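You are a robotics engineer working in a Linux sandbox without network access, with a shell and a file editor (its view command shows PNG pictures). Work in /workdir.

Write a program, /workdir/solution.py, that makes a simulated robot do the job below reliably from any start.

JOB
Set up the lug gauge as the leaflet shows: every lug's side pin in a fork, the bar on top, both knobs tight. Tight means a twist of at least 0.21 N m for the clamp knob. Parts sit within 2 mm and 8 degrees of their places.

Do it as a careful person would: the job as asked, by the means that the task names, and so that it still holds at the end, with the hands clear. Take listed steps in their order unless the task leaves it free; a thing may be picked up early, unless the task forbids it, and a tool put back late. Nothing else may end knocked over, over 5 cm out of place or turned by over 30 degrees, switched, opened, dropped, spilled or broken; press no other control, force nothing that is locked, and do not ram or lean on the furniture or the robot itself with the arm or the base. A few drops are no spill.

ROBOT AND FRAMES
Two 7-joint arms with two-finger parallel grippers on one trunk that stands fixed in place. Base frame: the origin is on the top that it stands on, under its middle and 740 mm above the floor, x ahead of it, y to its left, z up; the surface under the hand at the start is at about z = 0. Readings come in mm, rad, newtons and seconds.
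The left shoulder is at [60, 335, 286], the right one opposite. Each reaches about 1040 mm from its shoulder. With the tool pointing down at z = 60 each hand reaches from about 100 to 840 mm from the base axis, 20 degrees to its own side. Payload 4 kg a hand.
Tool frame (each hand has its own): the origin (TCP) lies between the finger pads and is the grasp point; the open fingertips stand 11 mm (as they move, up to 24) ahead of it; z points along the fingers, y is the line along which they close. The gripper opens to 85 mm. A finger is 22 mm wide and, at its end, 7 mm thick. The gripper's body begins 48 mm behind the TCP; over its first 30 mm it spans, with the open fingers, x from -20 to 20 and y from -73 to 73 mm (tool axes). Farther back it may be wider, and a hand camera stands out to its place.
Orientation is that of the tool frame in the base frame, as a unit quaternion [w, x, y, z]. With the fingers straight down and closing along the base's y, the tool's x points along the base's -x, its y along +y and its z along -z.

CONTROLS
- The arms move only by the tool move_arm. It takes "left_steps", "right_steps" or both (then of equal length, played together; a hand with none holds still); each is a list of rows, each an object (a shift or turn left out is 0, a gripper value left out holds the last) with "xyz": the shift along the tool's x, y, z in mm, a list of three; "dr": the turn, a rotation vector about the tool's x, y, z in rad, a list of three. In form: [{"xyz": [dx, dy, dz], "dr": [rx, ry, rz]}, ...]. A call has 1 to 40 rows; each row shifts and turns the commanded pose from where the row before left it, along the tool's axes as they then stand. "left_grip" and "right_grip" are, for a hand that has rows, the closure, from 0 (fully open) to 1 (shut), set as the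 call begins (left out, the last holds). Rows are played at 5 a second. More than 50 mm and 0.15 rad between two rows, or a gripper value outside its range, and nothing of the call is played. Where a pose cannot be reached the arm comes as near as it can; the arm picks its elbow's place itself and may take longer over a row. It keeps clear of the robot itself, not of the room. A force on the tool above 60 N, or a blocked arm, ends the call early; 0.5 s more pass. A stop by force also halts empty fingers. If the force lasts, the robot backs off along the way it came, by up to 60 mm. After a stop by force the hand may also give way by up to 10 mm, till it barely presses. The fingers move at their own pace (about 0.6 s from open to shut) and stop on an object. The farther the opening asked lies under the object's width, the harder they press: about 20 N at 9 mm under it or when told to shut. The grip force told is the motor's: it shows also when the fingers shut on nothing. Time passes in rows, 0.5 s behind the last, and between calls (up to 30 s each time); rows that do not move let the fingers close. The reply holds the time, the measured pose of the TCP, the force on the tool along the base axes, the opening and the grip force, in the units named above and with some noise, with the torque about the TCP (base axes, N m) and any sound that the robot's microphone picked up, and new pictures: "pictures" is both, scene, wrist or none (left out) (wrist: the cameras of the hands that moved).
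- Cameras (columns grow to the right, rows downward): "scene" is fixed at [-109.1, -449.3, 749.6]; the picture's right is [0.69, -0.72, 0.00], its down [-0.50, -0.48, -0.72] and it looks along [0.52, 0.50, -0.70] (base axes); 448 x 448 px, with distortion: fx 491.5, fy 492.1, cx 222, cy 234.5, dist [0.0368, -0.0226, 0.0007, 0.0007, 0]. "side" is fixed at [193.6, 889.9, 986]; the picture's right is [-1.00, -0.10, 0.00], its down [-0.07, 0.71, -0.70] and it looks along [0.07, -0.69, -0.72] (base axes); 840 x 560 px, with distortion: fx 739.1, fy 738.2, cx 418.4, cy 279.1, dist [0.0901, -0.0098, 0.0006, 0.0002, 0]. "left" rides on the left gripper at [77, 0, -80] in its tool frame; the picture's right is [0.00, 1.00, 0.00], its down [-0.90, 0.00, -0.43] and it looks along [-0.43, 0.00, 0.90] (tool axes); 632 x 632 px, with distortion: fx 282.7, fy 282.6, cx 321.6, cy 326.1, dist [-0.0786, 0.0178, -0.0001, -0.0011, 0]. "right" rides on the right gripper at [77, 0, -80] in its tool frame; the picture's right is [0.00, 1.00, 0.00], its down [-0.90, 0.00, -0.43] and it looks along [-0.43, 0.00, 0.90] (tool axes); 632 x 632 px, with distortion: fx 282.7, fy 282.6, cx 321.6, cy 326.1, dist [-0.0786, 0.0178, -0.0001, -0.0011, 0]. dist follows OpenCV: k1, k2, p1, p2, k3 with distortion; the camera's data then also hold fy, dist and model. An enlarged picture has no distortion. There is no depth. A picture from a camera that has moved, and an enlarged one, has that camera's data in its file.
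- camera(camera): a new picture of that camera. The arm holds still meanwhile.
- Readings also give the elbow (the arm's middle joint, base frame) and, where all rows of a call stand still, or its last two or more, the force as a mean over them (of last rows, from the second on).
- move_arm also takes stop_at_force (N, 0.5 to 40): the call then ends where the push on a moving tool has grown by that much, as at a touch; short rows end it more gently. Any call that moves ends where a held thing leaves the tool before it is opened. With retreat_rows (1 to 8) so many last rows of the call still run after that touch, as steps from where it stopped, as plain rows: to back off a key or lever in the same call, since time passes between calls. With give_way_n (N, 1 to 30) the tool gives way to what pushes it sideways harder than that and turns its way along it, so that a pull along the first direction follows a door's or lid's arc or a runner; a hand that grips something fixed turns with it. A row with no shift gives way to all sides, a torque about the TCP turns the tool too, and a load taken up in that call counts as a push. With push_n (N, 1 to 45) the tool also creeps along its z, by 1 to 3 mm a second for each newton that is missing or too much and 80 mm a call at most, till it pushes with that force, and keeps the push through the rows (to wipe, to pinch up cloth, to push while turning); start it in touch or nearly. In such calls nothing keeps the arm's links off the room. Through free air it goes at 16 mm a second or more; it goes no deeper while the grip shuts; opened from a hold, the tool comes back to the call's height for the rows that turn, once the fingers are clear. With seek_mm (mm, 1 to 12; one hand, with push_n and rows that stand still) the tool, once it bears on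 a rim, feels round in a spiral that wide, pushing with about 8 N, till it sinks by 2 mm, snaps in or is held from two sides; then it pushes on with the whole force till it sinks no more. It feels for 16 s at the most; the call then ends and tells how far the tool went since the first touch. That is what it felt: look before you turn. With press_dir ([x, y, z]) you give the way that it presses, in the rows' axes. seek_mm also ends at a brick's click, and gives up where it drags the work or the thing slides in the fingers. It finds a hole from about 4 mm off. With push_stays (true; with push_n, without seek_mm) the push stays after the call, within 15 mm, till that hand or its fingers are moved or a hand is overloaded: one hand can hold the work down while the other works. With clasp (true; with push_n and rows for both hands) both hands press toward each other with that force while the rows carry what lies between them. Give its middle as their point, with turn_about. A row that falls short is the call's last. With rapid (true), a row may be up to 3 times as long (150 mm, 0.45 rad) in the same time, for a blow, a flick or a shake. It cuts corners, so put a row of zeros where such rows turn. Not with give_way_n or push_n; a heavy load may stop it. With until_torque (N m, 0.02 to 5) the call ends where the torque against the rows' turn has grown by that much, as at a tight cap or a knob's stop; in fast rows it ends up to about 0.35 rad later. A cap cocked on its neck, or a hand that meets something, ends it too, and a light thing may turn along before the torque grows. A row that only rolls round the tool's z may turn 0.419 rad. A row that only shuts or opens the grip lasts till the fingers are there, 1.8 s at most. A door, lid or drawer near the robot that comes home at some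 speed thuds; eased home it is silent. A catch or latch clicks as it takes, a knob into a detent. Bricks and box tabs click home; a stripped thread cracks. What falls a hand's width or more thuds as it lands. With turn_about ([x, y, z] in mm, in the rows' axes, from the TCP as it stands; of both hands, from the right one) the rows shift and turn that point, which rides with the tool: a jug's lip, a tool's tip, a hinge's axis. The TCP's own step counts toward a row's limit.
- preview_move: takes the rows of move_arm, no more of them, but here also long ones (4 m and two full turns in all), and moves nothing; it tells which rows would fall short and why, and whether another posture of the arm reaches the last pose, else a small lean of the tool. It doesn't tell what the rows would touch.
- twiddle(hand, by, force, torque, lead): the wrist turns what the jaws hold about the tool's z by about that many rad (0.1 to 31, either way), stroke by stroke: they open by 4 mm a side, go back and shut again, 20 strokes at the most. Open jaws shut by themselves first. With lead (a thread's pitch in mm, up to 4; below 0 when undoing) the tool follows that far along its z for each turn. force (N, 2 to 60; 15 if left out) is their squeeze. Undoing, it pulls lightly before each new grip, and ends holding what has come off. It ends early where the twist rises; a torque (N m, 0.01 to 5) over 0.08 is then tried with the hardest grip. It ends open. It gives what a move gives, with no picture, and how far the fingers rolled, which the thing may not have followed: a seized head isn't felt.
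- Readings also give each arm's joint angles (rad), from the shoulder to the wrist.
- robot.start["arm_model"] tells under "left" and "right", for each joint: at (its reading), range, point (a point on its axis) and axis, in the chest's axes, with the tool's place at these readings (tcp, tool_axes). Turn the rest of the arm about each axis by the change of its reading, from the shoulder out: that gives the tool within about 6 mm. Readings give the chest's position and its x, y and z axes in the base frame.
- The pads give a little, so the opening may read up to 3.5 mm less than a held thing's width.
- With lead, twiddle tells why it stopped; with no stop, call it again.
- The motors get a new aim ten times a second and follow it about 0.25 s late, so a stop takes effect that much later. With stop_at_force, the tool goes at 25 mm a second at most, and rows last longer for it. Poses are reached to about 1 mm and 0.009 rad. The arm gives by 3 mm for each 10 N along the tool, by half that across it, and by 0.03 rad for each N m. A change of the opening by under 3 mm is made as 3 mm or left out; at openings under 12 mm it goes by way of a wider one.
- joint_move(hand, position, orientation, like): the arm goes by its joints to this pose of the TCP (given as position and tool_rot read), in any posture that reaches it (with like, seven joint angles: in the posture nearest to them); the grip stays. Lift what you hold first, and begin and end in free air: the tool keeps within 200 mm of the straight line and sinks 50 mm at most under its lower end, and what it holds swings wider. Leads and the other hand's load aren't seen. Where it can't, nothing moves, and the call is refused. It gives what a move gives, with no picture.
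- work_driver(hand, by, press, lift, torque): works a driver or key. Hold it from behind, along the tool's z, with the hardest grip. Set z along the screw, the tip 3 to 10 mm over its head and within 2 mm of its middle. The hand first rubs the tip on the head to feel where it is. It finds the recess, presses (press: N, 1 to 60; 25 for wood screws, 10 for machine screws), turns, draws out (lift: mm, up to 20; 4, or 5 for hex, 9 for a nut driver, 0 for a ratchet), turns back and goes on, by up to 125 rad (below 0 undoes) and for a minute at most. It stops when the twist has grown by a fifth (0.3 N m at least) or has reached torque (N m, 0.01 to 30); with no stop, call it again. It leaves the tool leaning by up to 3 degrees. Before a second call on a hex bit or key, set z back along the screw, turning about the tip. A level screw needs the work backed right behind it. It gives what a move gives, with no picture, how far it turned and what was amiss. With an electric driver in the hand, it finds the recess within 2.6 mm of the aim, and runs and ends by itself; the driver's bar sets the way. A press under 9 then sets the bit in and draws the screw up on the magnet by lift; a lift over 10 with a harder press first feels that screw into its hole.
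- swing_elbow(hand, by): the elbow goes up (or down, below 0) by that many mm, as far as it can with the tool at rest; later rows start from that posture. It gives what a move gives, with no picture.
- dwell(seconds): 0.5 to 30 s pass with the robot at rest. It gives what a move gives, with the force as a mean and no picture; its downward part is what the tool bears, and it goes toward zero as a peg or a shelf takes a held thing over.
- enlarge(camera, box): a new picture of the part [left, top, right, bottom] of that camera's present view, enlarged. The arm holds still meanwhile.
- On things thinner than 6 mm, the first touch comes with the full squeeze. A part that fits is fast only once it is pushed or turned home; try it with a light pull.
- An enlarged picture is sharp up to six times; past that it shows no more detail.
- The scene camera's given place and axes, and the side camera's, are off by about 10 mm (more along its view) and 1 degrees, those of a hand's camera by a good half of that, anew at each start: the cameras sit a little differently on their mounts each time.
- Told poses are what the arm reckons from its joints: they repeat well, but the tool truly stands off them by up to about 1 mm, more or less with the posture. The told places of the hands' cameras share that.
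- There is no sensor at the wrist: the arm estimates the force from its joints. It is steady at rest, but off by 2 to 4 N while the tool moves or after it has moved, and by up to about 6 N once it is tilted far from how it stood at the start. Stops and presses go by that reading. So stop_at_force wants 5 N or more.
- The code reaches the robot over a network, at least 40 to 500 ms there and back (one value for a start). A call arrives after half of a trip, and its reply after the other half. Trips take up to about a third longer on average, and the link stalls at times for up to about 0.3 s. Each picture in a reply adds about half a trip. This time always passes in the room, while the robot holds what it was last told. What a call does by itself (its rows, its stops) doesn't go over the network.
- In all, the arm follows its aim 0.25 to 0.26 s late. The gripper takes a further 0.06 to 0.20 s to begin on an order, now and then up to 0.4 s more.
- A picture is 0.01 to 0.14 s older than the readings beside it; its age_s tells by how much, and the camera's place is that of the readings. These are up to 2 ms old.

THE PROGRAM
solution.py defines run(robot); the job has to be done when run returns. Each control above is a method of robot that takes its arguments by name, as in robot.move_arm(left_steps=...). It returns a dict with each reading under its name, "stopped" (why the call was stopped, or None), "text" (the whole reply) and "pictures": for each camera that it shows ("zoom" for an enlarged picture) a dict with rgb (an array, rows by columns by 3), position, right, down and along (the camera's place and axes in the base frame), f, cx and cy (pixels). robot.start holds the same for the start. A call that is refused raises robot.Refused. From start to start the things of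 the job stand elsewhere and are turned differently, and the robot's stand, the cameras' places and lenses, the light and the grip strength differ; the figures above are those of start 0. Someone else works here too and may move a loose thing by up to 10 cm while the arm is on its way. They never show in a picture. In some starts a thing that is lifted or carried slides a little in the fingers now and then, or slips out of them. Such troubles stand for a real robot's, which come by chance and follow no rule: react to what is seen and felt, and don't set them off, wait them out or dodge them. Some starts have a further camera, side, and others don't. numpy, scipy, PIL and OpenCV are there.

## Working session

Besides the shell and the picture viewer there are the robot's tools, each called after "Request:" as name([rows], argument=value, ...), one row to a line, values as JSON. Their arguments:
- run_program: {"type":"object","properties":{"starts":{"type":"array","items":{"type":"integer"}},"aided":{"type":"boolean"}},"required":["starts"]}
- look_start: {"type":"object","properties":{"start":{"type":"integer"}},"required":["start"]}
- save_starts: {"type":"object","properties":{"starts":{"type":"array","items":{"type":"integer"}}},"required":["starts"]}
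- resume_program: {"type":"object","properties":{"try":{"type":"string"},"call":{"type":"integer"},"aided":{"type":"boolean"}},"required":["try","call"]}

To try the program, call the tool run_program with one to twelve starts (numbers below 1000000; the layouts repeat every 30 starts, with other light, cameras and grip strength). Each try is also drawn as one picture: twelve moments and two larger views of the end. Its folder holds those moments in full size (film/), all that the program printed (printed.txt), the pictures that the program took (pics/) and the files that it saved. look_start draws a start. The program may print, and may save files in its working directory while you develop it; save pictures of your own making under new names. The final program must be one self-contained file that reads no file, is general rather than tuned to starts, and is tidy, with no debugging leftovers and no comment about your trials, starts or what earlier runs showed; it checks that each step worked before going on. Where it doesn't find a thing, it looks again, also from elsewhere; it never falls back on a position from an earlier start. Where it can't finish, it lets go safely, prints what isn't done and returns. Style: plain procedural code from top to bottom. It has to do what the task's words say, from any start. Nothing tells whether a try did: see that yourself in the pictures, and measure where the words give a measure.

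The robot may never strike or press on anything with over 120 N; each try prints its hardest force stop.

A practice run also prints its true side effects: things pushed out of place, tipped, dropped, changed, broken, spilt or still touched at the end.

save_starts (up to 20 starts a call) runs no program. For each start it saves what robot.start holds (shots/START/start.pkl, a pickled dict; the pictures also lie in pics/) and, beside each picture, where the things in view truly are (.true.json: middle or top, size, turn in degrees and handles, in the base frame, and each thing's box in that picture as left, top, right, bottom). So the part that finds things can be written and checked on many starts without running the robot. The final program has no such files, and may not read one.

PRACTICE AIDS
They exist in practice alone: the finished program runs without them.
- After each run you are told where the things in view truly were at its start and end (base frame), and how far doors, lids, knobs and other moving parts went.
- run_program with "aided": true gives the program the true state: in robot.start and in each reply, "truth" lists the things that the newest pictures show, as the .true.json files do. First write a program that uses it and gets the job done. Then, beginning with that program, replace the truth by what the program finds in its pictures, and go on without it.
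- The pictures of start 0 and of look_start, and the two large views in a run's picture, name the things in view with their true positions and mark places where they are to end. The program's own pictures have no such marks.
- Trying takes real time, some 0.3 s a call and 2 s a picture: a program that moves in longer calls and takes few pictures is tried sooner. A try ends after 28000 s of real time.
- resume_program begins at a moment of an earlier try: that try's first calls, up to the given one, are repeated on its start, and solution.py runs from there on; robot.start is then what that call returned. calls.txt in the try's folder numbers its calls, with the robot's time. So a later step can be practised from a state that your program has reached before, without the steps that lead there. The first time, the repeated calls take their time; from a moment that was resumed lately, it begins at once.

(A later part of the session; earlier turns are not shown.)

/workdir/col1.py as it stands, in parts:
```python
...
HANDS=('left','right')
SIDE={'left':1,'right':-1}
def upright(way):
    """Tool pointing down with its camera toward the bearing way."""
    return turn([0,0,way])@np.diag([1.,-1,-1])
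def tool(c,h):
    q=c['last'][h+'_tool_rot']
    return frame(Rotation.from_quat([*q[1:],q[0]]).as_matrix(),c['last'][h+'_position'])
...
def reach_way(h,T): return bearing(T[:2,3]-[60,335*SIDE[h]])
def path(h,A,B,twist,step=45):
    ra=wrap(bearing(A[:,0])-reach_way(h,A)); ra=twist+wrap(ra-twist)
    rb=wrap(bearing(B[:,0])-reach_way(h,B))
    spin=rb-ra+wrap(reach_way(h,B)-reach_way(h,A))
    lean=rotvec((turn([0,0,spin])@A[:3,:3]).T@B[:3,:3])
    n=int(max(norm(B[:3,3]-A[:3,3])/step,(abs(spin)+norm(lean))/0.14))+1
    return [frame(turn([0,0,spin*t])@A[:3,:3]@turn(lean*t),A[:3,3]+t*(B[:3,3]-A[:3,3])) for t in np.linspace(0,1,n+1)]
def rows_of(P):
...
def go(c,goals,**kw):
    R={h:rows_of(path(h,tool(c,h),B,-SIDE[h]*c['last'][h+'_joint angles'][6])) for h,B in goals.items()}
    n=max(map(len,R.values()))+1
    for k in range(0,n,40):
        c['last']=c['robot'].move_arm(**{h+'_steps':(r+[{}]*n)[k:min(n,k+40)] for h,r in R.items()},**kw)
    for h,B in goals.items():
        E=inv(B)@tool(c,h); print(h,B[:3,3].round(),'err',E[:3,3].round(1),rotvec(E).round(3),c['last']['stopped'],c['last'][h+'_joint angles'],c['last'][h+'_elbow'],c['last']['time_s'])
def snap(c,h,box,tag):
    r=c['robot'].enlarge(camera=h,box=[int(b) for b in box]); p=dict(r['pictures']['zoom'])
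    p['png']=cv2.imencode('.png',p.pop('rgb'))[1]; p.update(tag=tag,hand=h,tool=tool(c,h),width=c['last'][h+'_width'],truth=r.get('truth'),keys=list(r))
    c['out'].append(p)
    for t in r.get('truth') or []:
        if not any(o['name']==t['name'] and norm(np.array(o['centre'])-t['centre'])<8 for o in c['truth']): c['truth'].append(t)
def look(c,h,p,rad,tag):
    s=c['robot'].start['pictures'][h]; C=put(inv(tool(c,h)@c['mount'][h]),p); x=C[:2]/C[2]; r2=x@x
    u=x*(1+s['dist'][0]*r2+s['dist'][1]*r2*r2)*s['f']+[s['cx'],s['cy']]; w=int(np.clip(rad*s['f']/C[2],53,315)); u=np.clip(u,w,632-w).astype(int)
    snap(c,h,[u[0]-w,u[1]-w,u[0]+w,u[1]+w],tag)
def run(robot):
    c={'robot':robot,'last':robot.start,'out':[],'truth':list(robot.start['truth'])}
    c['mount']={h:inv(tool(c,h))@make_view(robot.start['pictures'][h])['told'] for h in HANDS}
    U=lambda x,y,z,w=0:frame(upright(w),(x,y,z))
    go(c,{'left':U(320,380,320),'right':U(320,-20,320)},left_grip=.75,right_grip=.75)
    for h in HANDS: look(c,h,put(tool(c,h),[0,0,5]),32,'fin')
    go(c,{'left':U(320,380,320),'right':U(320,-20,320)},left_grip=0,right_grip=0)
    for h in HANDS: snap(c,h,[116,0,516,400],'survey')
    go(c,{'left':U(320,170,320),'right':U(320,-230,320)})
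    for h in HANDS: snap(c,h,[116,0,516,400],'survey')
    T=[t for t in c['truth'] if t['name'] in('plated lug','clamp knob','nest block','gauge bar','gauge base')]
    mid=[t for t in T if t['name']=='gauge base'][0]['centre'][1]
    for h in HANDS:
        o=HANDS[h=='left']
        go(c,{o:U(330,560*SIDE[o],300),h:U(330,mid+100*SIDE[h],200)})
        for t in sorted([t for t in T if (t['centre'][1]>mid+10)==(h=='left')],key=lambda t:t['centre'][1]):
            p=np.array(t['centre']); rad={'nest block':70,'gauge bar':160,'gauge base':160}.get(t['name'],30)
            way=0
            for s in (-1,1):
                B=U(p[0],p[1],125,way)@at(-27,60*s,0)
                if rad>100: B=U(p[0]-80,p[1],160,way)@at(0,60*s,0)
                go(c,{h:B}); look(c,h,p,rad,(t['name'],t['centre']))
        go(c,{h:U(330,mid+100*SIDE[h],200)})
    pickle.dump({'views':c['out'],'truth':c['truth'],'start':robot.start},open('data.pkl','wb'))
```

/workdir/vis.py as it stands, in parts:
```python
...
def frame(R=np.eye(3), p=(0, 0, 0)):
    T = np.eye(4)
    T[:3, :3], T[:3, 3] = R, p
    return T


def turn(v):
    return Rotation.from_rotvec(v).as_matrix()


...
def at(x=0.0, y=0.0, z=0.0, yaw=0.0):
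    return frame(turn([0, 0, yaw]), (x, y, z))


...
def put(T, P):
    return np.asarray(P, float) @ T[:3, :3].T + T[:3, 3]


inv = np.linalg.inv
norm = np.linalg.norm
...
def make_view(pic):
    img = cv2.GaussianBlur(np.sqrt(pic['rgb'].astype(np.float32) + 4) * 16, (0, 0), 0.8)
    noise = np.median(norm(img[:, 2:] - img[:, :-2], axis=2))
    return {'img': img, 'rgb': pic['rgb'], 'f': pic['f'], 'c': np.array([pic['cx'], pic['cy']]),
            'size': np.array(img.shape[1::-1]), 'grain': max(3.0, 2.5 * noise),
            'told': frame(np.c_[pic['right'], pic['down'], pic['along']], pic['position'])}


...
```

View /workdir/pics/a.png

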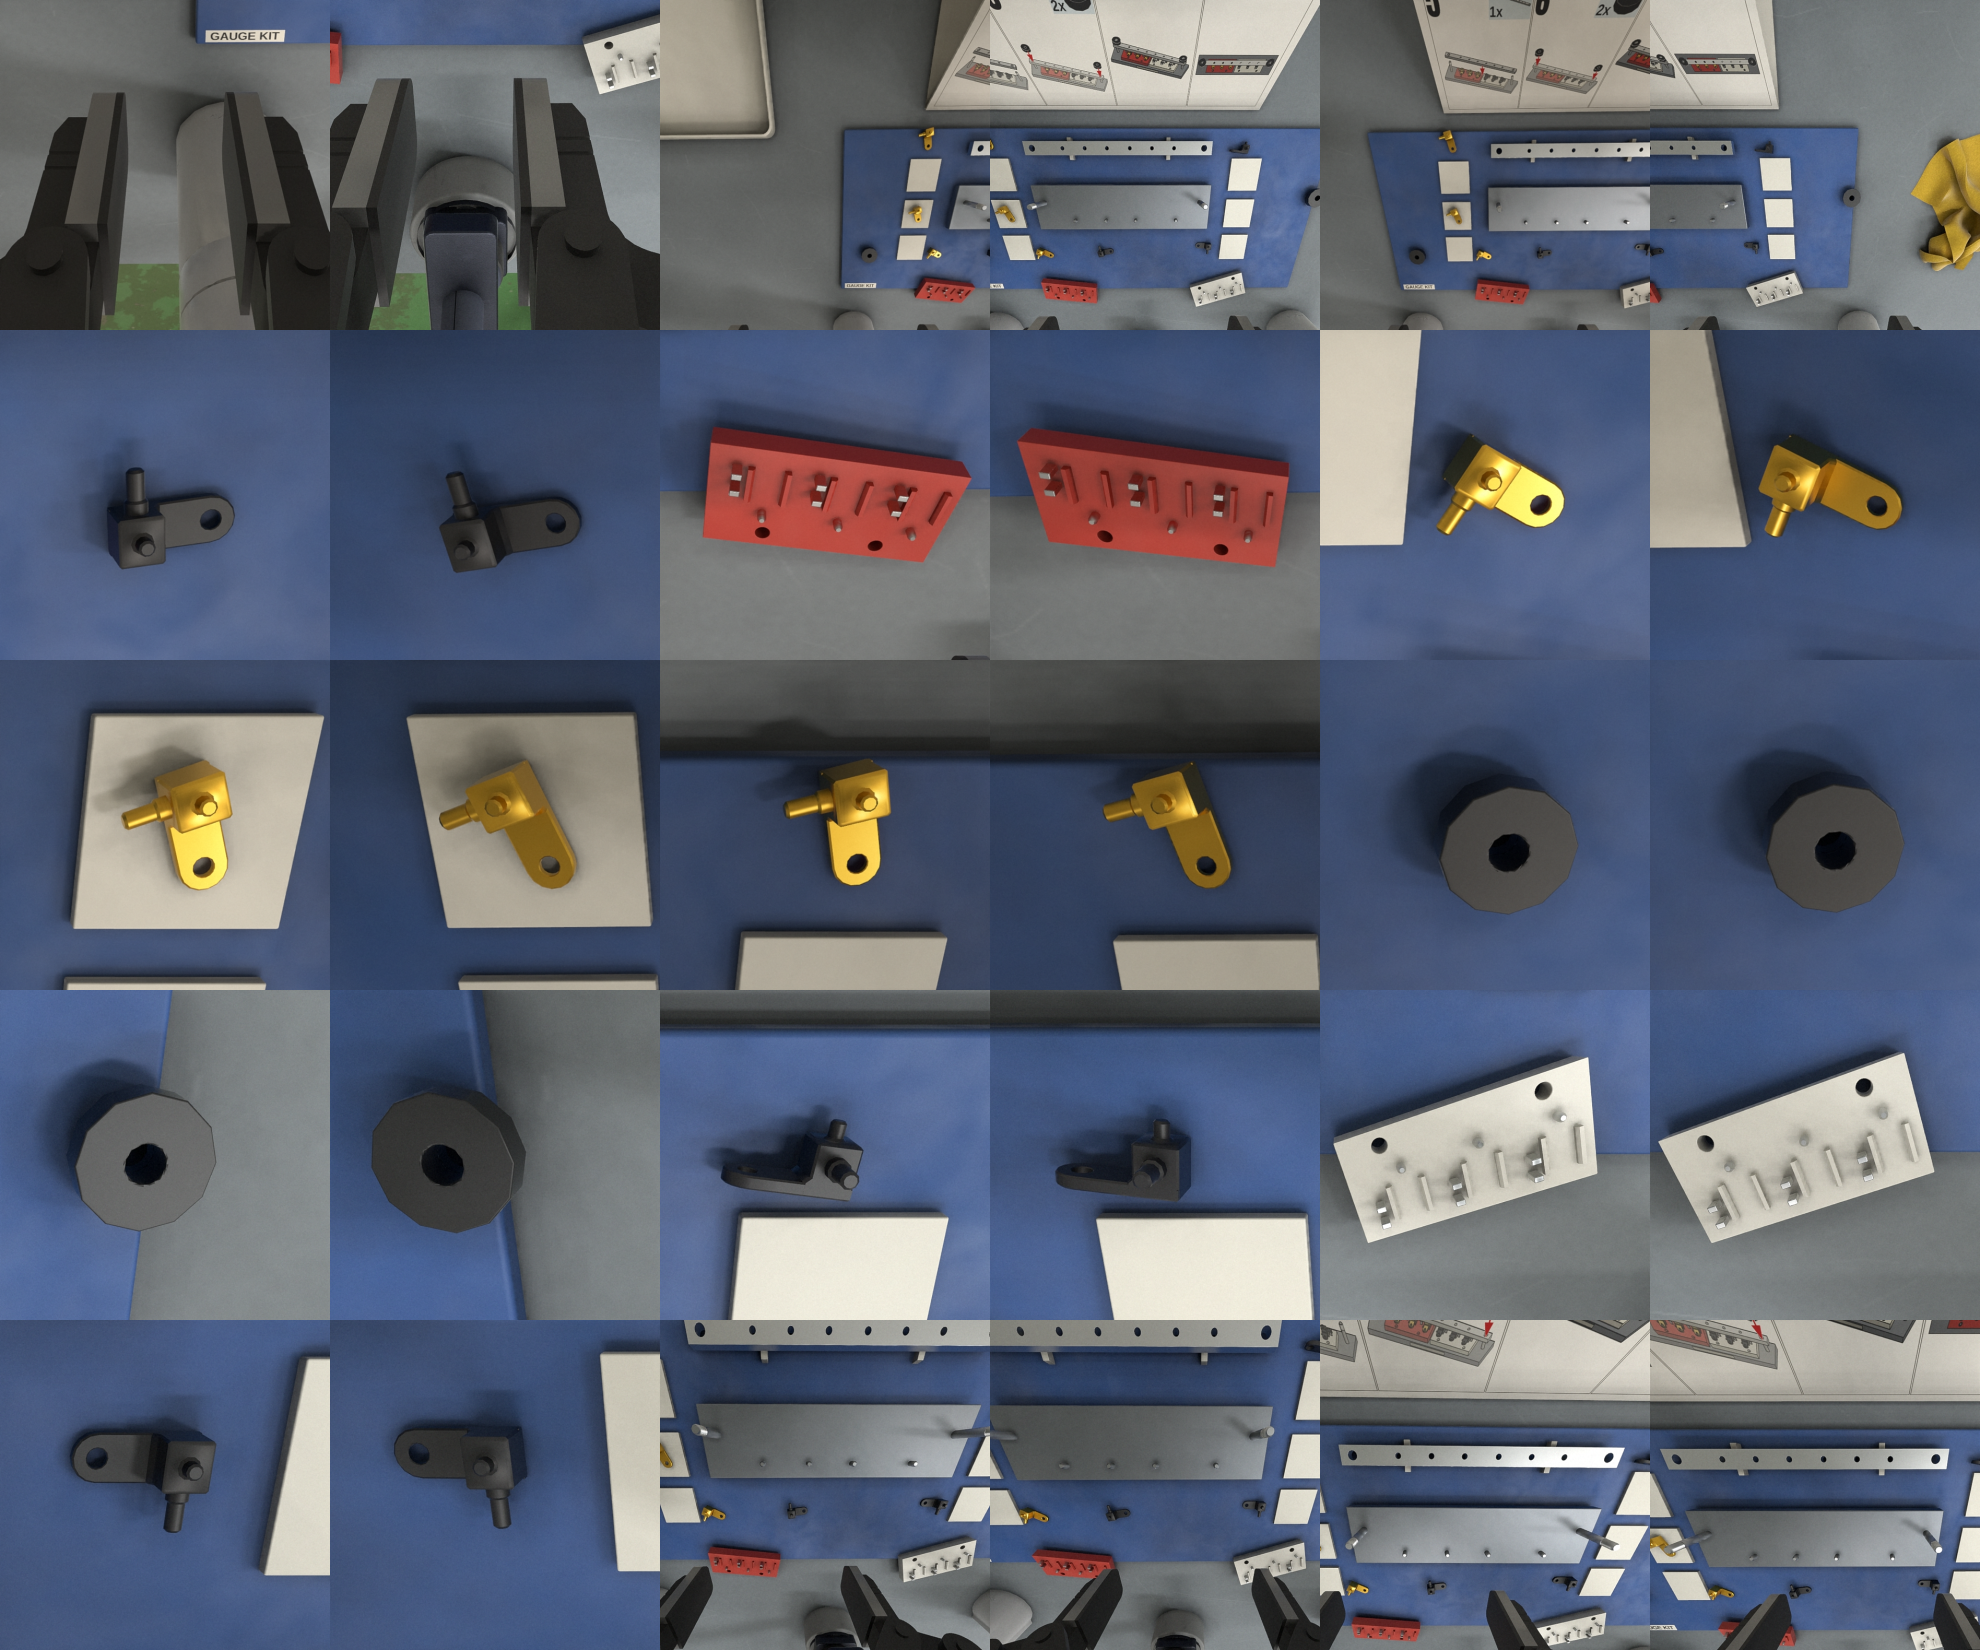

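```bash
cd /workdir && head -24 runs/008_start21/printed.txt | cut -c1-170; echo; head -24 runs/008_start0/printed.txt | cut -c1-170
```

```text
left [320. 380. 320.] err [ 0.   0.1 -0.2] [-0.004  0.002 -0.002] None [-1.229, -0.134, -0.881, 1.888, -0.11, 1.34, 0.375] [32.0, 274.9, 701.9] 5.5
right [320. -20. 320.] err [0.  0.7 0.5] [0.004 0.    0.002] None [0.867, 0.23, 0.002, 1.553, -0.003, 1.356, -0.867] [126.0, -260.0, 695.0] 5.5
left [320. 380. 320.] err [-0.1  0.  -0.1] [ 0.    -0.004  0.   ] None [-1.227, -0.129, -0.888, 1.885, -0.101, 1.342, 0.365] [33.1, 276.9, 702.0] 7.6
right [320. -20. 320.] err [ 0.5 -0.6  0.3] [-0.004  0.     0.002] None [0.873, 0.237, 0.002, 1.545, 0.002, 1.363, -0.874] [128.2, -258.0, 694.9] 7.6
left [320. 170. 320.] err [-0.1  0.3  0.6] [0.004 0.002 0.   ] None [-1.292, -0.328, -1.424, 1.792, -0.326, 1.405, -0.072] [11.0, 197.0, 682.1] 10.1
right [ 320. -230.  320.] err [-0.1  0.   0.1] [0.004 0.    0.002] None [0.572, -0.072, 0.195, 1.885, 0.012, 1.325, -0.38] [39.0, -350.1, 706.0] 10.1
right [ 330. -560.  300.] err [ 1.   0.3 -1.6] [0. 0. 0.] None [0.07, 0.161, 0.916, 1.759, -0.133, 1.286, 0.878] [133.0, -333.0, 700.0] 13.2
left [330. 130. 200.] err [ 0.1 -0.2  0.1] [0.    0.004 0.   ] None [-1.574, -0.511, -1.756, 1.988, -0.564, 1.117, 0.061] [48.1, 118.1, 649.9] 13.2
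left [230. 130. 125.] err [-0.5 -0.2 -0.2] [ 0.002  0.    -0.002] None [-1.335, -0.531, -1.772, 2.32, -0.719, 0.848, 0.058] [-4.1, 121.2, 646.2] 14.7
left [230.  10. 125.] err [-0.6  0.3 -0.8] [ 0.    -0.004 -0.002] None [-1.293, -0.703, -1.895, 2.026, -0.803, 1.028, -0.201] [-29.0, 67.0, 603.2] 16.5
left [140. 209. 125.] err [16.6 34.1  0.3] [-0.006 -0.006 -0.002] None [-0.953, -0.4, -1.529, 2.531, -0.63, 0.733, -0.077] [-47.0, 199.0, 671.1] 18.4
left [140.  89. 125.] err [-0.7 -0.3  0.5] [0.008 0.002 0.006] None [-0.911, -0.572, -1.693, 2.34, -0.759, 0.887, -0.255] [-93.1, 153.1, 636.1] 20.0
left [219. 246. 125.] err [ 1.4  0.5 -1.5] [-0.002  0.     0.002] None [-1.452, -0.379, -1.524, 2.532, -0.597, 0.721, 0.405] [29.1, 171.0, 674.0] 22.3
left [219. 126. 125.] err [-0.8 -0.5  1.1] [0.002 0.004 0.004] None [-1.257, -0.593, -1.682, 2.335, -0.784, 0.901, 0.108] [-25.9, 105.0, 630.9] 24.1
left [295. 295. 125.] err [-1.4 -1.1  1. ] [-0.002  0.002 -0.006] None [-2.021, -0.449, -1.766, 2.395, -0.663, 0.768, 0.738] [130.0, 154.8, 662.0] 26.2
left [295. 175. 125.] err [0.3 1.1 0.4] [-0.002 -0.004  0.002] None [-1.662, -0.572, -1.799, 2.264, -0.75, 0.892, 0.353] [68.2, 96.2, 635.9] 28.0
left [407. 297. 125.] err [-0.3 -1.3 -0.3] [ 0.002 -0.002 -0.008] None [-2.283, -0.648, -1.934, 2.07, -0.754, 0.963, 0.754] [219.0, 124.8, 617.9] 29.9
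left [407. 177. 125.] err [-0.8  0.8 -0.1] [0.002 0.    0.   ] None [-1.991, -0.712, -1.941, 1.976, -0.789, 1.028, 0.428] [161.0, 69.0, 600.2] 31.7
left [223. 369. 125.] err [16.9 13.9 -0.7] [-0.004 -0.002  0.004] None [-2.093, -0.386, -1.531, 2.529, -0.606, 0.728, 1.047] [132.0, 181.9, 673.0] 34.3
left [223. 249. 125.] err [ 16.4 -94.7  -1.6] [-0.004 -0.002  0.004] None [-2.011, -0.374, -1.52, 2.532, -0.586, 0.723, 0.962] [118.0, 181.1, 675.2] 35.6
left [330. 130. 200.] err [0.1 0.3 1.2] [ 0.    -0.006  0.002] None [-1.546, -0.688, -1.555, 1.983, -0.726, 1.272, 0.26] [41.9, 57.9, 606.9] 38.0
left [330. 560. 300.] err [-1.4  0.3 -0.9] [ 0.     0.002 -0.006] None [-2.89, -0.347, -1.789, 1.719, -0.349, 1.356, 1.161] [201.0, 280.1, 679.1] 41.3
right [330. -70. 200.] err [-1.9  0.4  2.6] [-0.004  0.    -0.002] None [0.935, 0.283, 0.213, 1.913, -0.07, 0.953, -0.689] [135.1, -237.0, 689.1] 41.3
right [ 323. -234.  125.] err [ 0.5  0.8 -0.5] [ 0.     0.    -0.002] None [0.571, 0.244, 0.272, 2.302, -0.113, 0.606, -0.213] [149.9, -278.7, 694.0] 43.1

left [320. 380. 320.] err [-1.   0.1 -0.1] [0.002 0.006 0.002] None [-0.419, -0.099, -0.199, 1.908, -0.019, 1.326, 0.229] [18.1, 318.0, 704.0] 5.5
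right [320. -20. 320.] err [-0.1 -0.1  0.4] [0.    0.002 0.   ] None [0.447, 0.281, -0.567, 1.536, 0.154, 1.368, -1.026] [164.9, -286.9, 691.0] 5.5
left [320. 380. 320.] err [ 1.1 -0.1 -0.3] [ 0.002 -0.004 -0.004] None [-0.417, -0.087, -0.202, 1.897, -0.016, 1.333, 0.215] [23.1, 320.1, 705.1] 7.5
right [320. -20. 320.] err [-0.1 -0.1  0.5] [ 0.     0.002 -0.002] None [0.445, 0.281, -0.567, 1.536, 0.154, 1.367, -1.025] [164.9, -286.9, 691.0] 7.5
left [320. 170. 320.] err [-0.9  0.3 -0.9] [-0.002  0.     0.004] None [-0.073, 0.019, -0.627, 1.801, 0.01, 1.325, -0.553] [64.0, 337.0, 707.0] 10.0
right [ 320. -230.  320.] err [-0.6 -0.2 -0.8] [-0.002 -0.002  0.006] None [0.016, -0.058, -0.325, 1.868, -0.017, 1.332, -0.34] [34.1, -336.2, 706.0] 10.0
right [ 330. -560.  300.] err [0.6 0.  1.5] [ 0.004 -0.004 -0.004] None [-0.468, 0.133, 0.278, 1.749, -0.038, 1.271, 0.757] [108.0, -361.0, 703.0] 13.1
left [330.  80. 200.] err [-0.3 -0.2  0.6] [0.    0.    0.002] None [0.202, 0.353, -0.703, 1.904, 0.271, 0.981, -1.025] [200.1, 308.0, 681.9] 13.1
left [220. 152. 125.] err [-0.1 -0.3 -0.4] [0.    0.002 0.002] None [0.234, 0.236, -0.696, 2.391, 0.276, 0.586, -1.147] [153.0, 315.1, 695.9] 14.8
left [220.  32. 125.] err [ 1.   0.8 -0.1] [ 0.     0.    -0.006] None [0.583, 0.433, -0.642, 2.103, 0.389, 0.723, -1.485] [208.0, 240.0, 668.9] 16.6
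left [112. 161. 125.] err [ 0.6  1.6 -1.6] [ 0.006 -0.008 -0.002] None [0.059, 0.442, -1.529, 2.529, 0.686, 0.726, -2.138] [234.1, 331.0, 668.9] 20.1
left [112.  41. 125.] err [-1.  -1.7  0.7] [-0.006  0.002  0.   ] None [0.52, 0.579, -1.211, 2.241, 0.768, 0.834, -2.243] [260.0, 226.1, 640.9] 21.8
left [230. 202. 125.] err [-0.2  0.  -0.6] [-0.002  0.002  0.004] None [-0.449, 0.6, -1.529, 2.452, 0.843, 0.86, -1.698] [265.0, 440.9, 636.1] 24.0
left [230.  82. 125.] err [0.4 0.1 0.8] [0.002 0.002 0.004] None [0.082, 0.661, -1.286, 2.21, 0.841, 0.918, -1.89] [314.0, 319.2, 622.1] 25.6
left [363. 263. 125.] err [-1.  -1.  -0.1] [-0.002  0.002 -0.004] None [-0.696, 0.789, -1.412, 2.187, 0.942, 1.047, -1.257] [279.2, 527.0, 587.1] 27.9
left [363. 143. 125.] err [0.4 0.5 0.2] [ 0.002  0.002 -0.006] None [-0.265, 0.789, -1.286, 2.044, 0.906, 1.049, -1.484] [340.9, 417.0, 586.9] 29.5
left [252. 386. 125.] err [ 1.  -1.  -0.5] [ 0.    -0.006  0.006] None [-1.354, 0.819, -1.724, 2.477, 0.951, 1.086, -1.019] [113.0, 629.2, 578.1] 31.9
left [252. 266. 125.] err [ 0.2  0.6 -0.3] [0.004 0.004 0.002] None [-0.787, 0.613, -1.571, 2.478, 0.857, 0.873, -1.419] [219.0, 506.1, 633.9] 33.6
left [330.  80. 200.] err [ 0.9 -0.8 -0.1] [-0.006 -0.008  0.002] None [-0.138, 0.658, -1.36, 1.89, 0.693, 1.187, -1.466] [309.1, 375.1, 622.0] 35.7
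left [330. 560. 300.] err [-3.2  0.  -0.9] [ 0.     0.004 -0.004] None [-1.552, 1.005, -2.026, 1.724, 0.915, 1.857, -0.408] [52.1, 682.3, 516.0] 38.9
right [ 330. -120.  200.] err [ 1.3 -0.1  0.6] [0.    0.002 0.   ] None [0.318, 0.244, -0.41, 1.983, 0.122, 0.934, -0.789] [156.9, -304.0, 695.1] 38.9
right [ 402. -214.  125.] err [ 0.1  0.4 -0.2] [0.002 0.002 0.002] None [0.087, 0.41, -0.307, 2.047, 0.185, 0.709, -0.513] [226.0, -321.0, 672.7] 40.6
right [ 402. -334.  125.] err [-0.5  0.7 -0.6] [-0.006 -0.004 -0.002] None [-0.232, 0.374, -0.281, 2.103, 0.168, 0.688, -0.159] [207.2, -371.1, 677.9] 42.2
right [ 295. -165.  125.] err [-0.1 -0.7 -0.1] [0.    0.002 0.   ] None [0.323, 0.281, -0.347, 2.265, 0.168, 0.614, -0.796] [171.1, -299.0, 691.0] 44.3
```

```bash
cd /workdir && python - <<'E'
s=open('col1.py').read()
s=s.replace('''    return [frame(turn([0,0,spin*t])@A[:3,:3]@turn(lean*t),A[:3,3]+t*(B[:3,3]-A[:3,3])) for t in np.linspace(0,1,n+1)]''',
'''    sh=np.array([60,335*SIDE[h]]); least=min(norm(A[:2,3]-sh),norm(B[:2,3]-sh),260); out=[]
    for t in np.linspace(0,1,n+1):
        p=A[:3,3]+t*(B[:3,3]-A[:3,3]); p[:2]=sh+(p[:2]-sh)*max(1,least/norm(p[:2]-sh))
        out.append(frame(turn([0,0,spin*t])@A[:3,:3]@turn(lean*t),p))
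    return out''').replace('step=45','step=40')
s=s[:s.index('def run(robot)')]+'''
def up(c,h):
    if abs(c['last'][h+'_joint angles'][2])>0.4:
        c['last']=c['robot'].swing_elbow(hand=h,by=200); print('swing',h,c['last'][h+'_joint angles'],c['last'][h+'_elbow'],c['last']['time_s'],c['last']['stopped'])
def run(robot):
    c={'robot':robot,'last':robot.start,'out':[],'truth':list(robot.start['truth'])}
    c['mount']={h:inv(tool(c,h))@make_view(robot.start['pictures'][h])['told'] for h in HANDS}
    U=lambda x,y,z,w=0:frame(upright(w),(x,y,z))
    c['last']=robot.move_arm(left_steps=[{}]*4,right_steps=[{}]*4,left_grip=.75,right_grip=.75)
    for h in HANDS: look(c,h,put(tool(c,h),[0,0,5]),32,'fin')
    for h in HANDS: up(c,h)
    go(c,{'left':U(320,420,320),'right':U(320,0,320)},left_grip=0,right_grip=0)
    for h in HANDS: snap(c,h,[106,0,526,420],'survey')
    go(c,{'left':U(320,180,320),'right':U(320,-240,320)})
    for h in HANDS: snap(c,h,[106,0,526,420],'survey')
    T=[t for t in c['truth'] if t['name'] in('plated lug','clamp knob','nest block','gauge bar','gauge base')]
    mid=[t for t in T if t['name']=='gauge base'][0]['centre'][1]
    def who(t):
        r={h:norm(np.array(t['centre'][:2])-[60,335*SIDE[h]]) for h in HANDS}; near=min(r,key=r.get); far=max(r,key=r.get)
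        return far if r[near]<250 and r[far]<690 else near
    for h in HANDS:
        o=HANDS[h=='left']
        go(c,{o:U(360,600*SIDE[o],260),h:U(360,mid+60*SIDE[h],200)})
        for t in sorted([t for t in T if who(t)==h],key=lambda t:t['centre'][1]):
            up(c,h)
            p=np.array(t['centre']); rad={'nest block':70,'gauge bar':160,'gauge base':160}.get(t['name'],30)
            way=reach_way(h,at(*p)); r=norm(p[:2]-[60,335*SIDE[h]])
            for s in (-1,1):
                B=U(p[0],p[1],125,way)@at(np.clip(r-27,215,680)-r,60*s,0)
                if rad>100: B=U(p[0]-50,p[1],150,0)@at(0,30*s,0)
                go(c,{h:B}); look(c,h,p,rad,(t['name'],t['centre']))
        go(c,{h:U(360,mid+60*SIDE[h],200)})
    pickle.dump({'views':c['out'],'truth':c['truth'],'start':robot.start},open('data.pkl','wb'))
'''
s=s.replace("    for h,B in goals.items():\n        E=","    for h,B in goals.items():\n      if norm((inv(B)@tool(c,h))[:3,3])>4:\n        E=")
open('col2.py','w').write(s)
E
cat vis.py col2.py > solution.py
```

```text
(no output)
```

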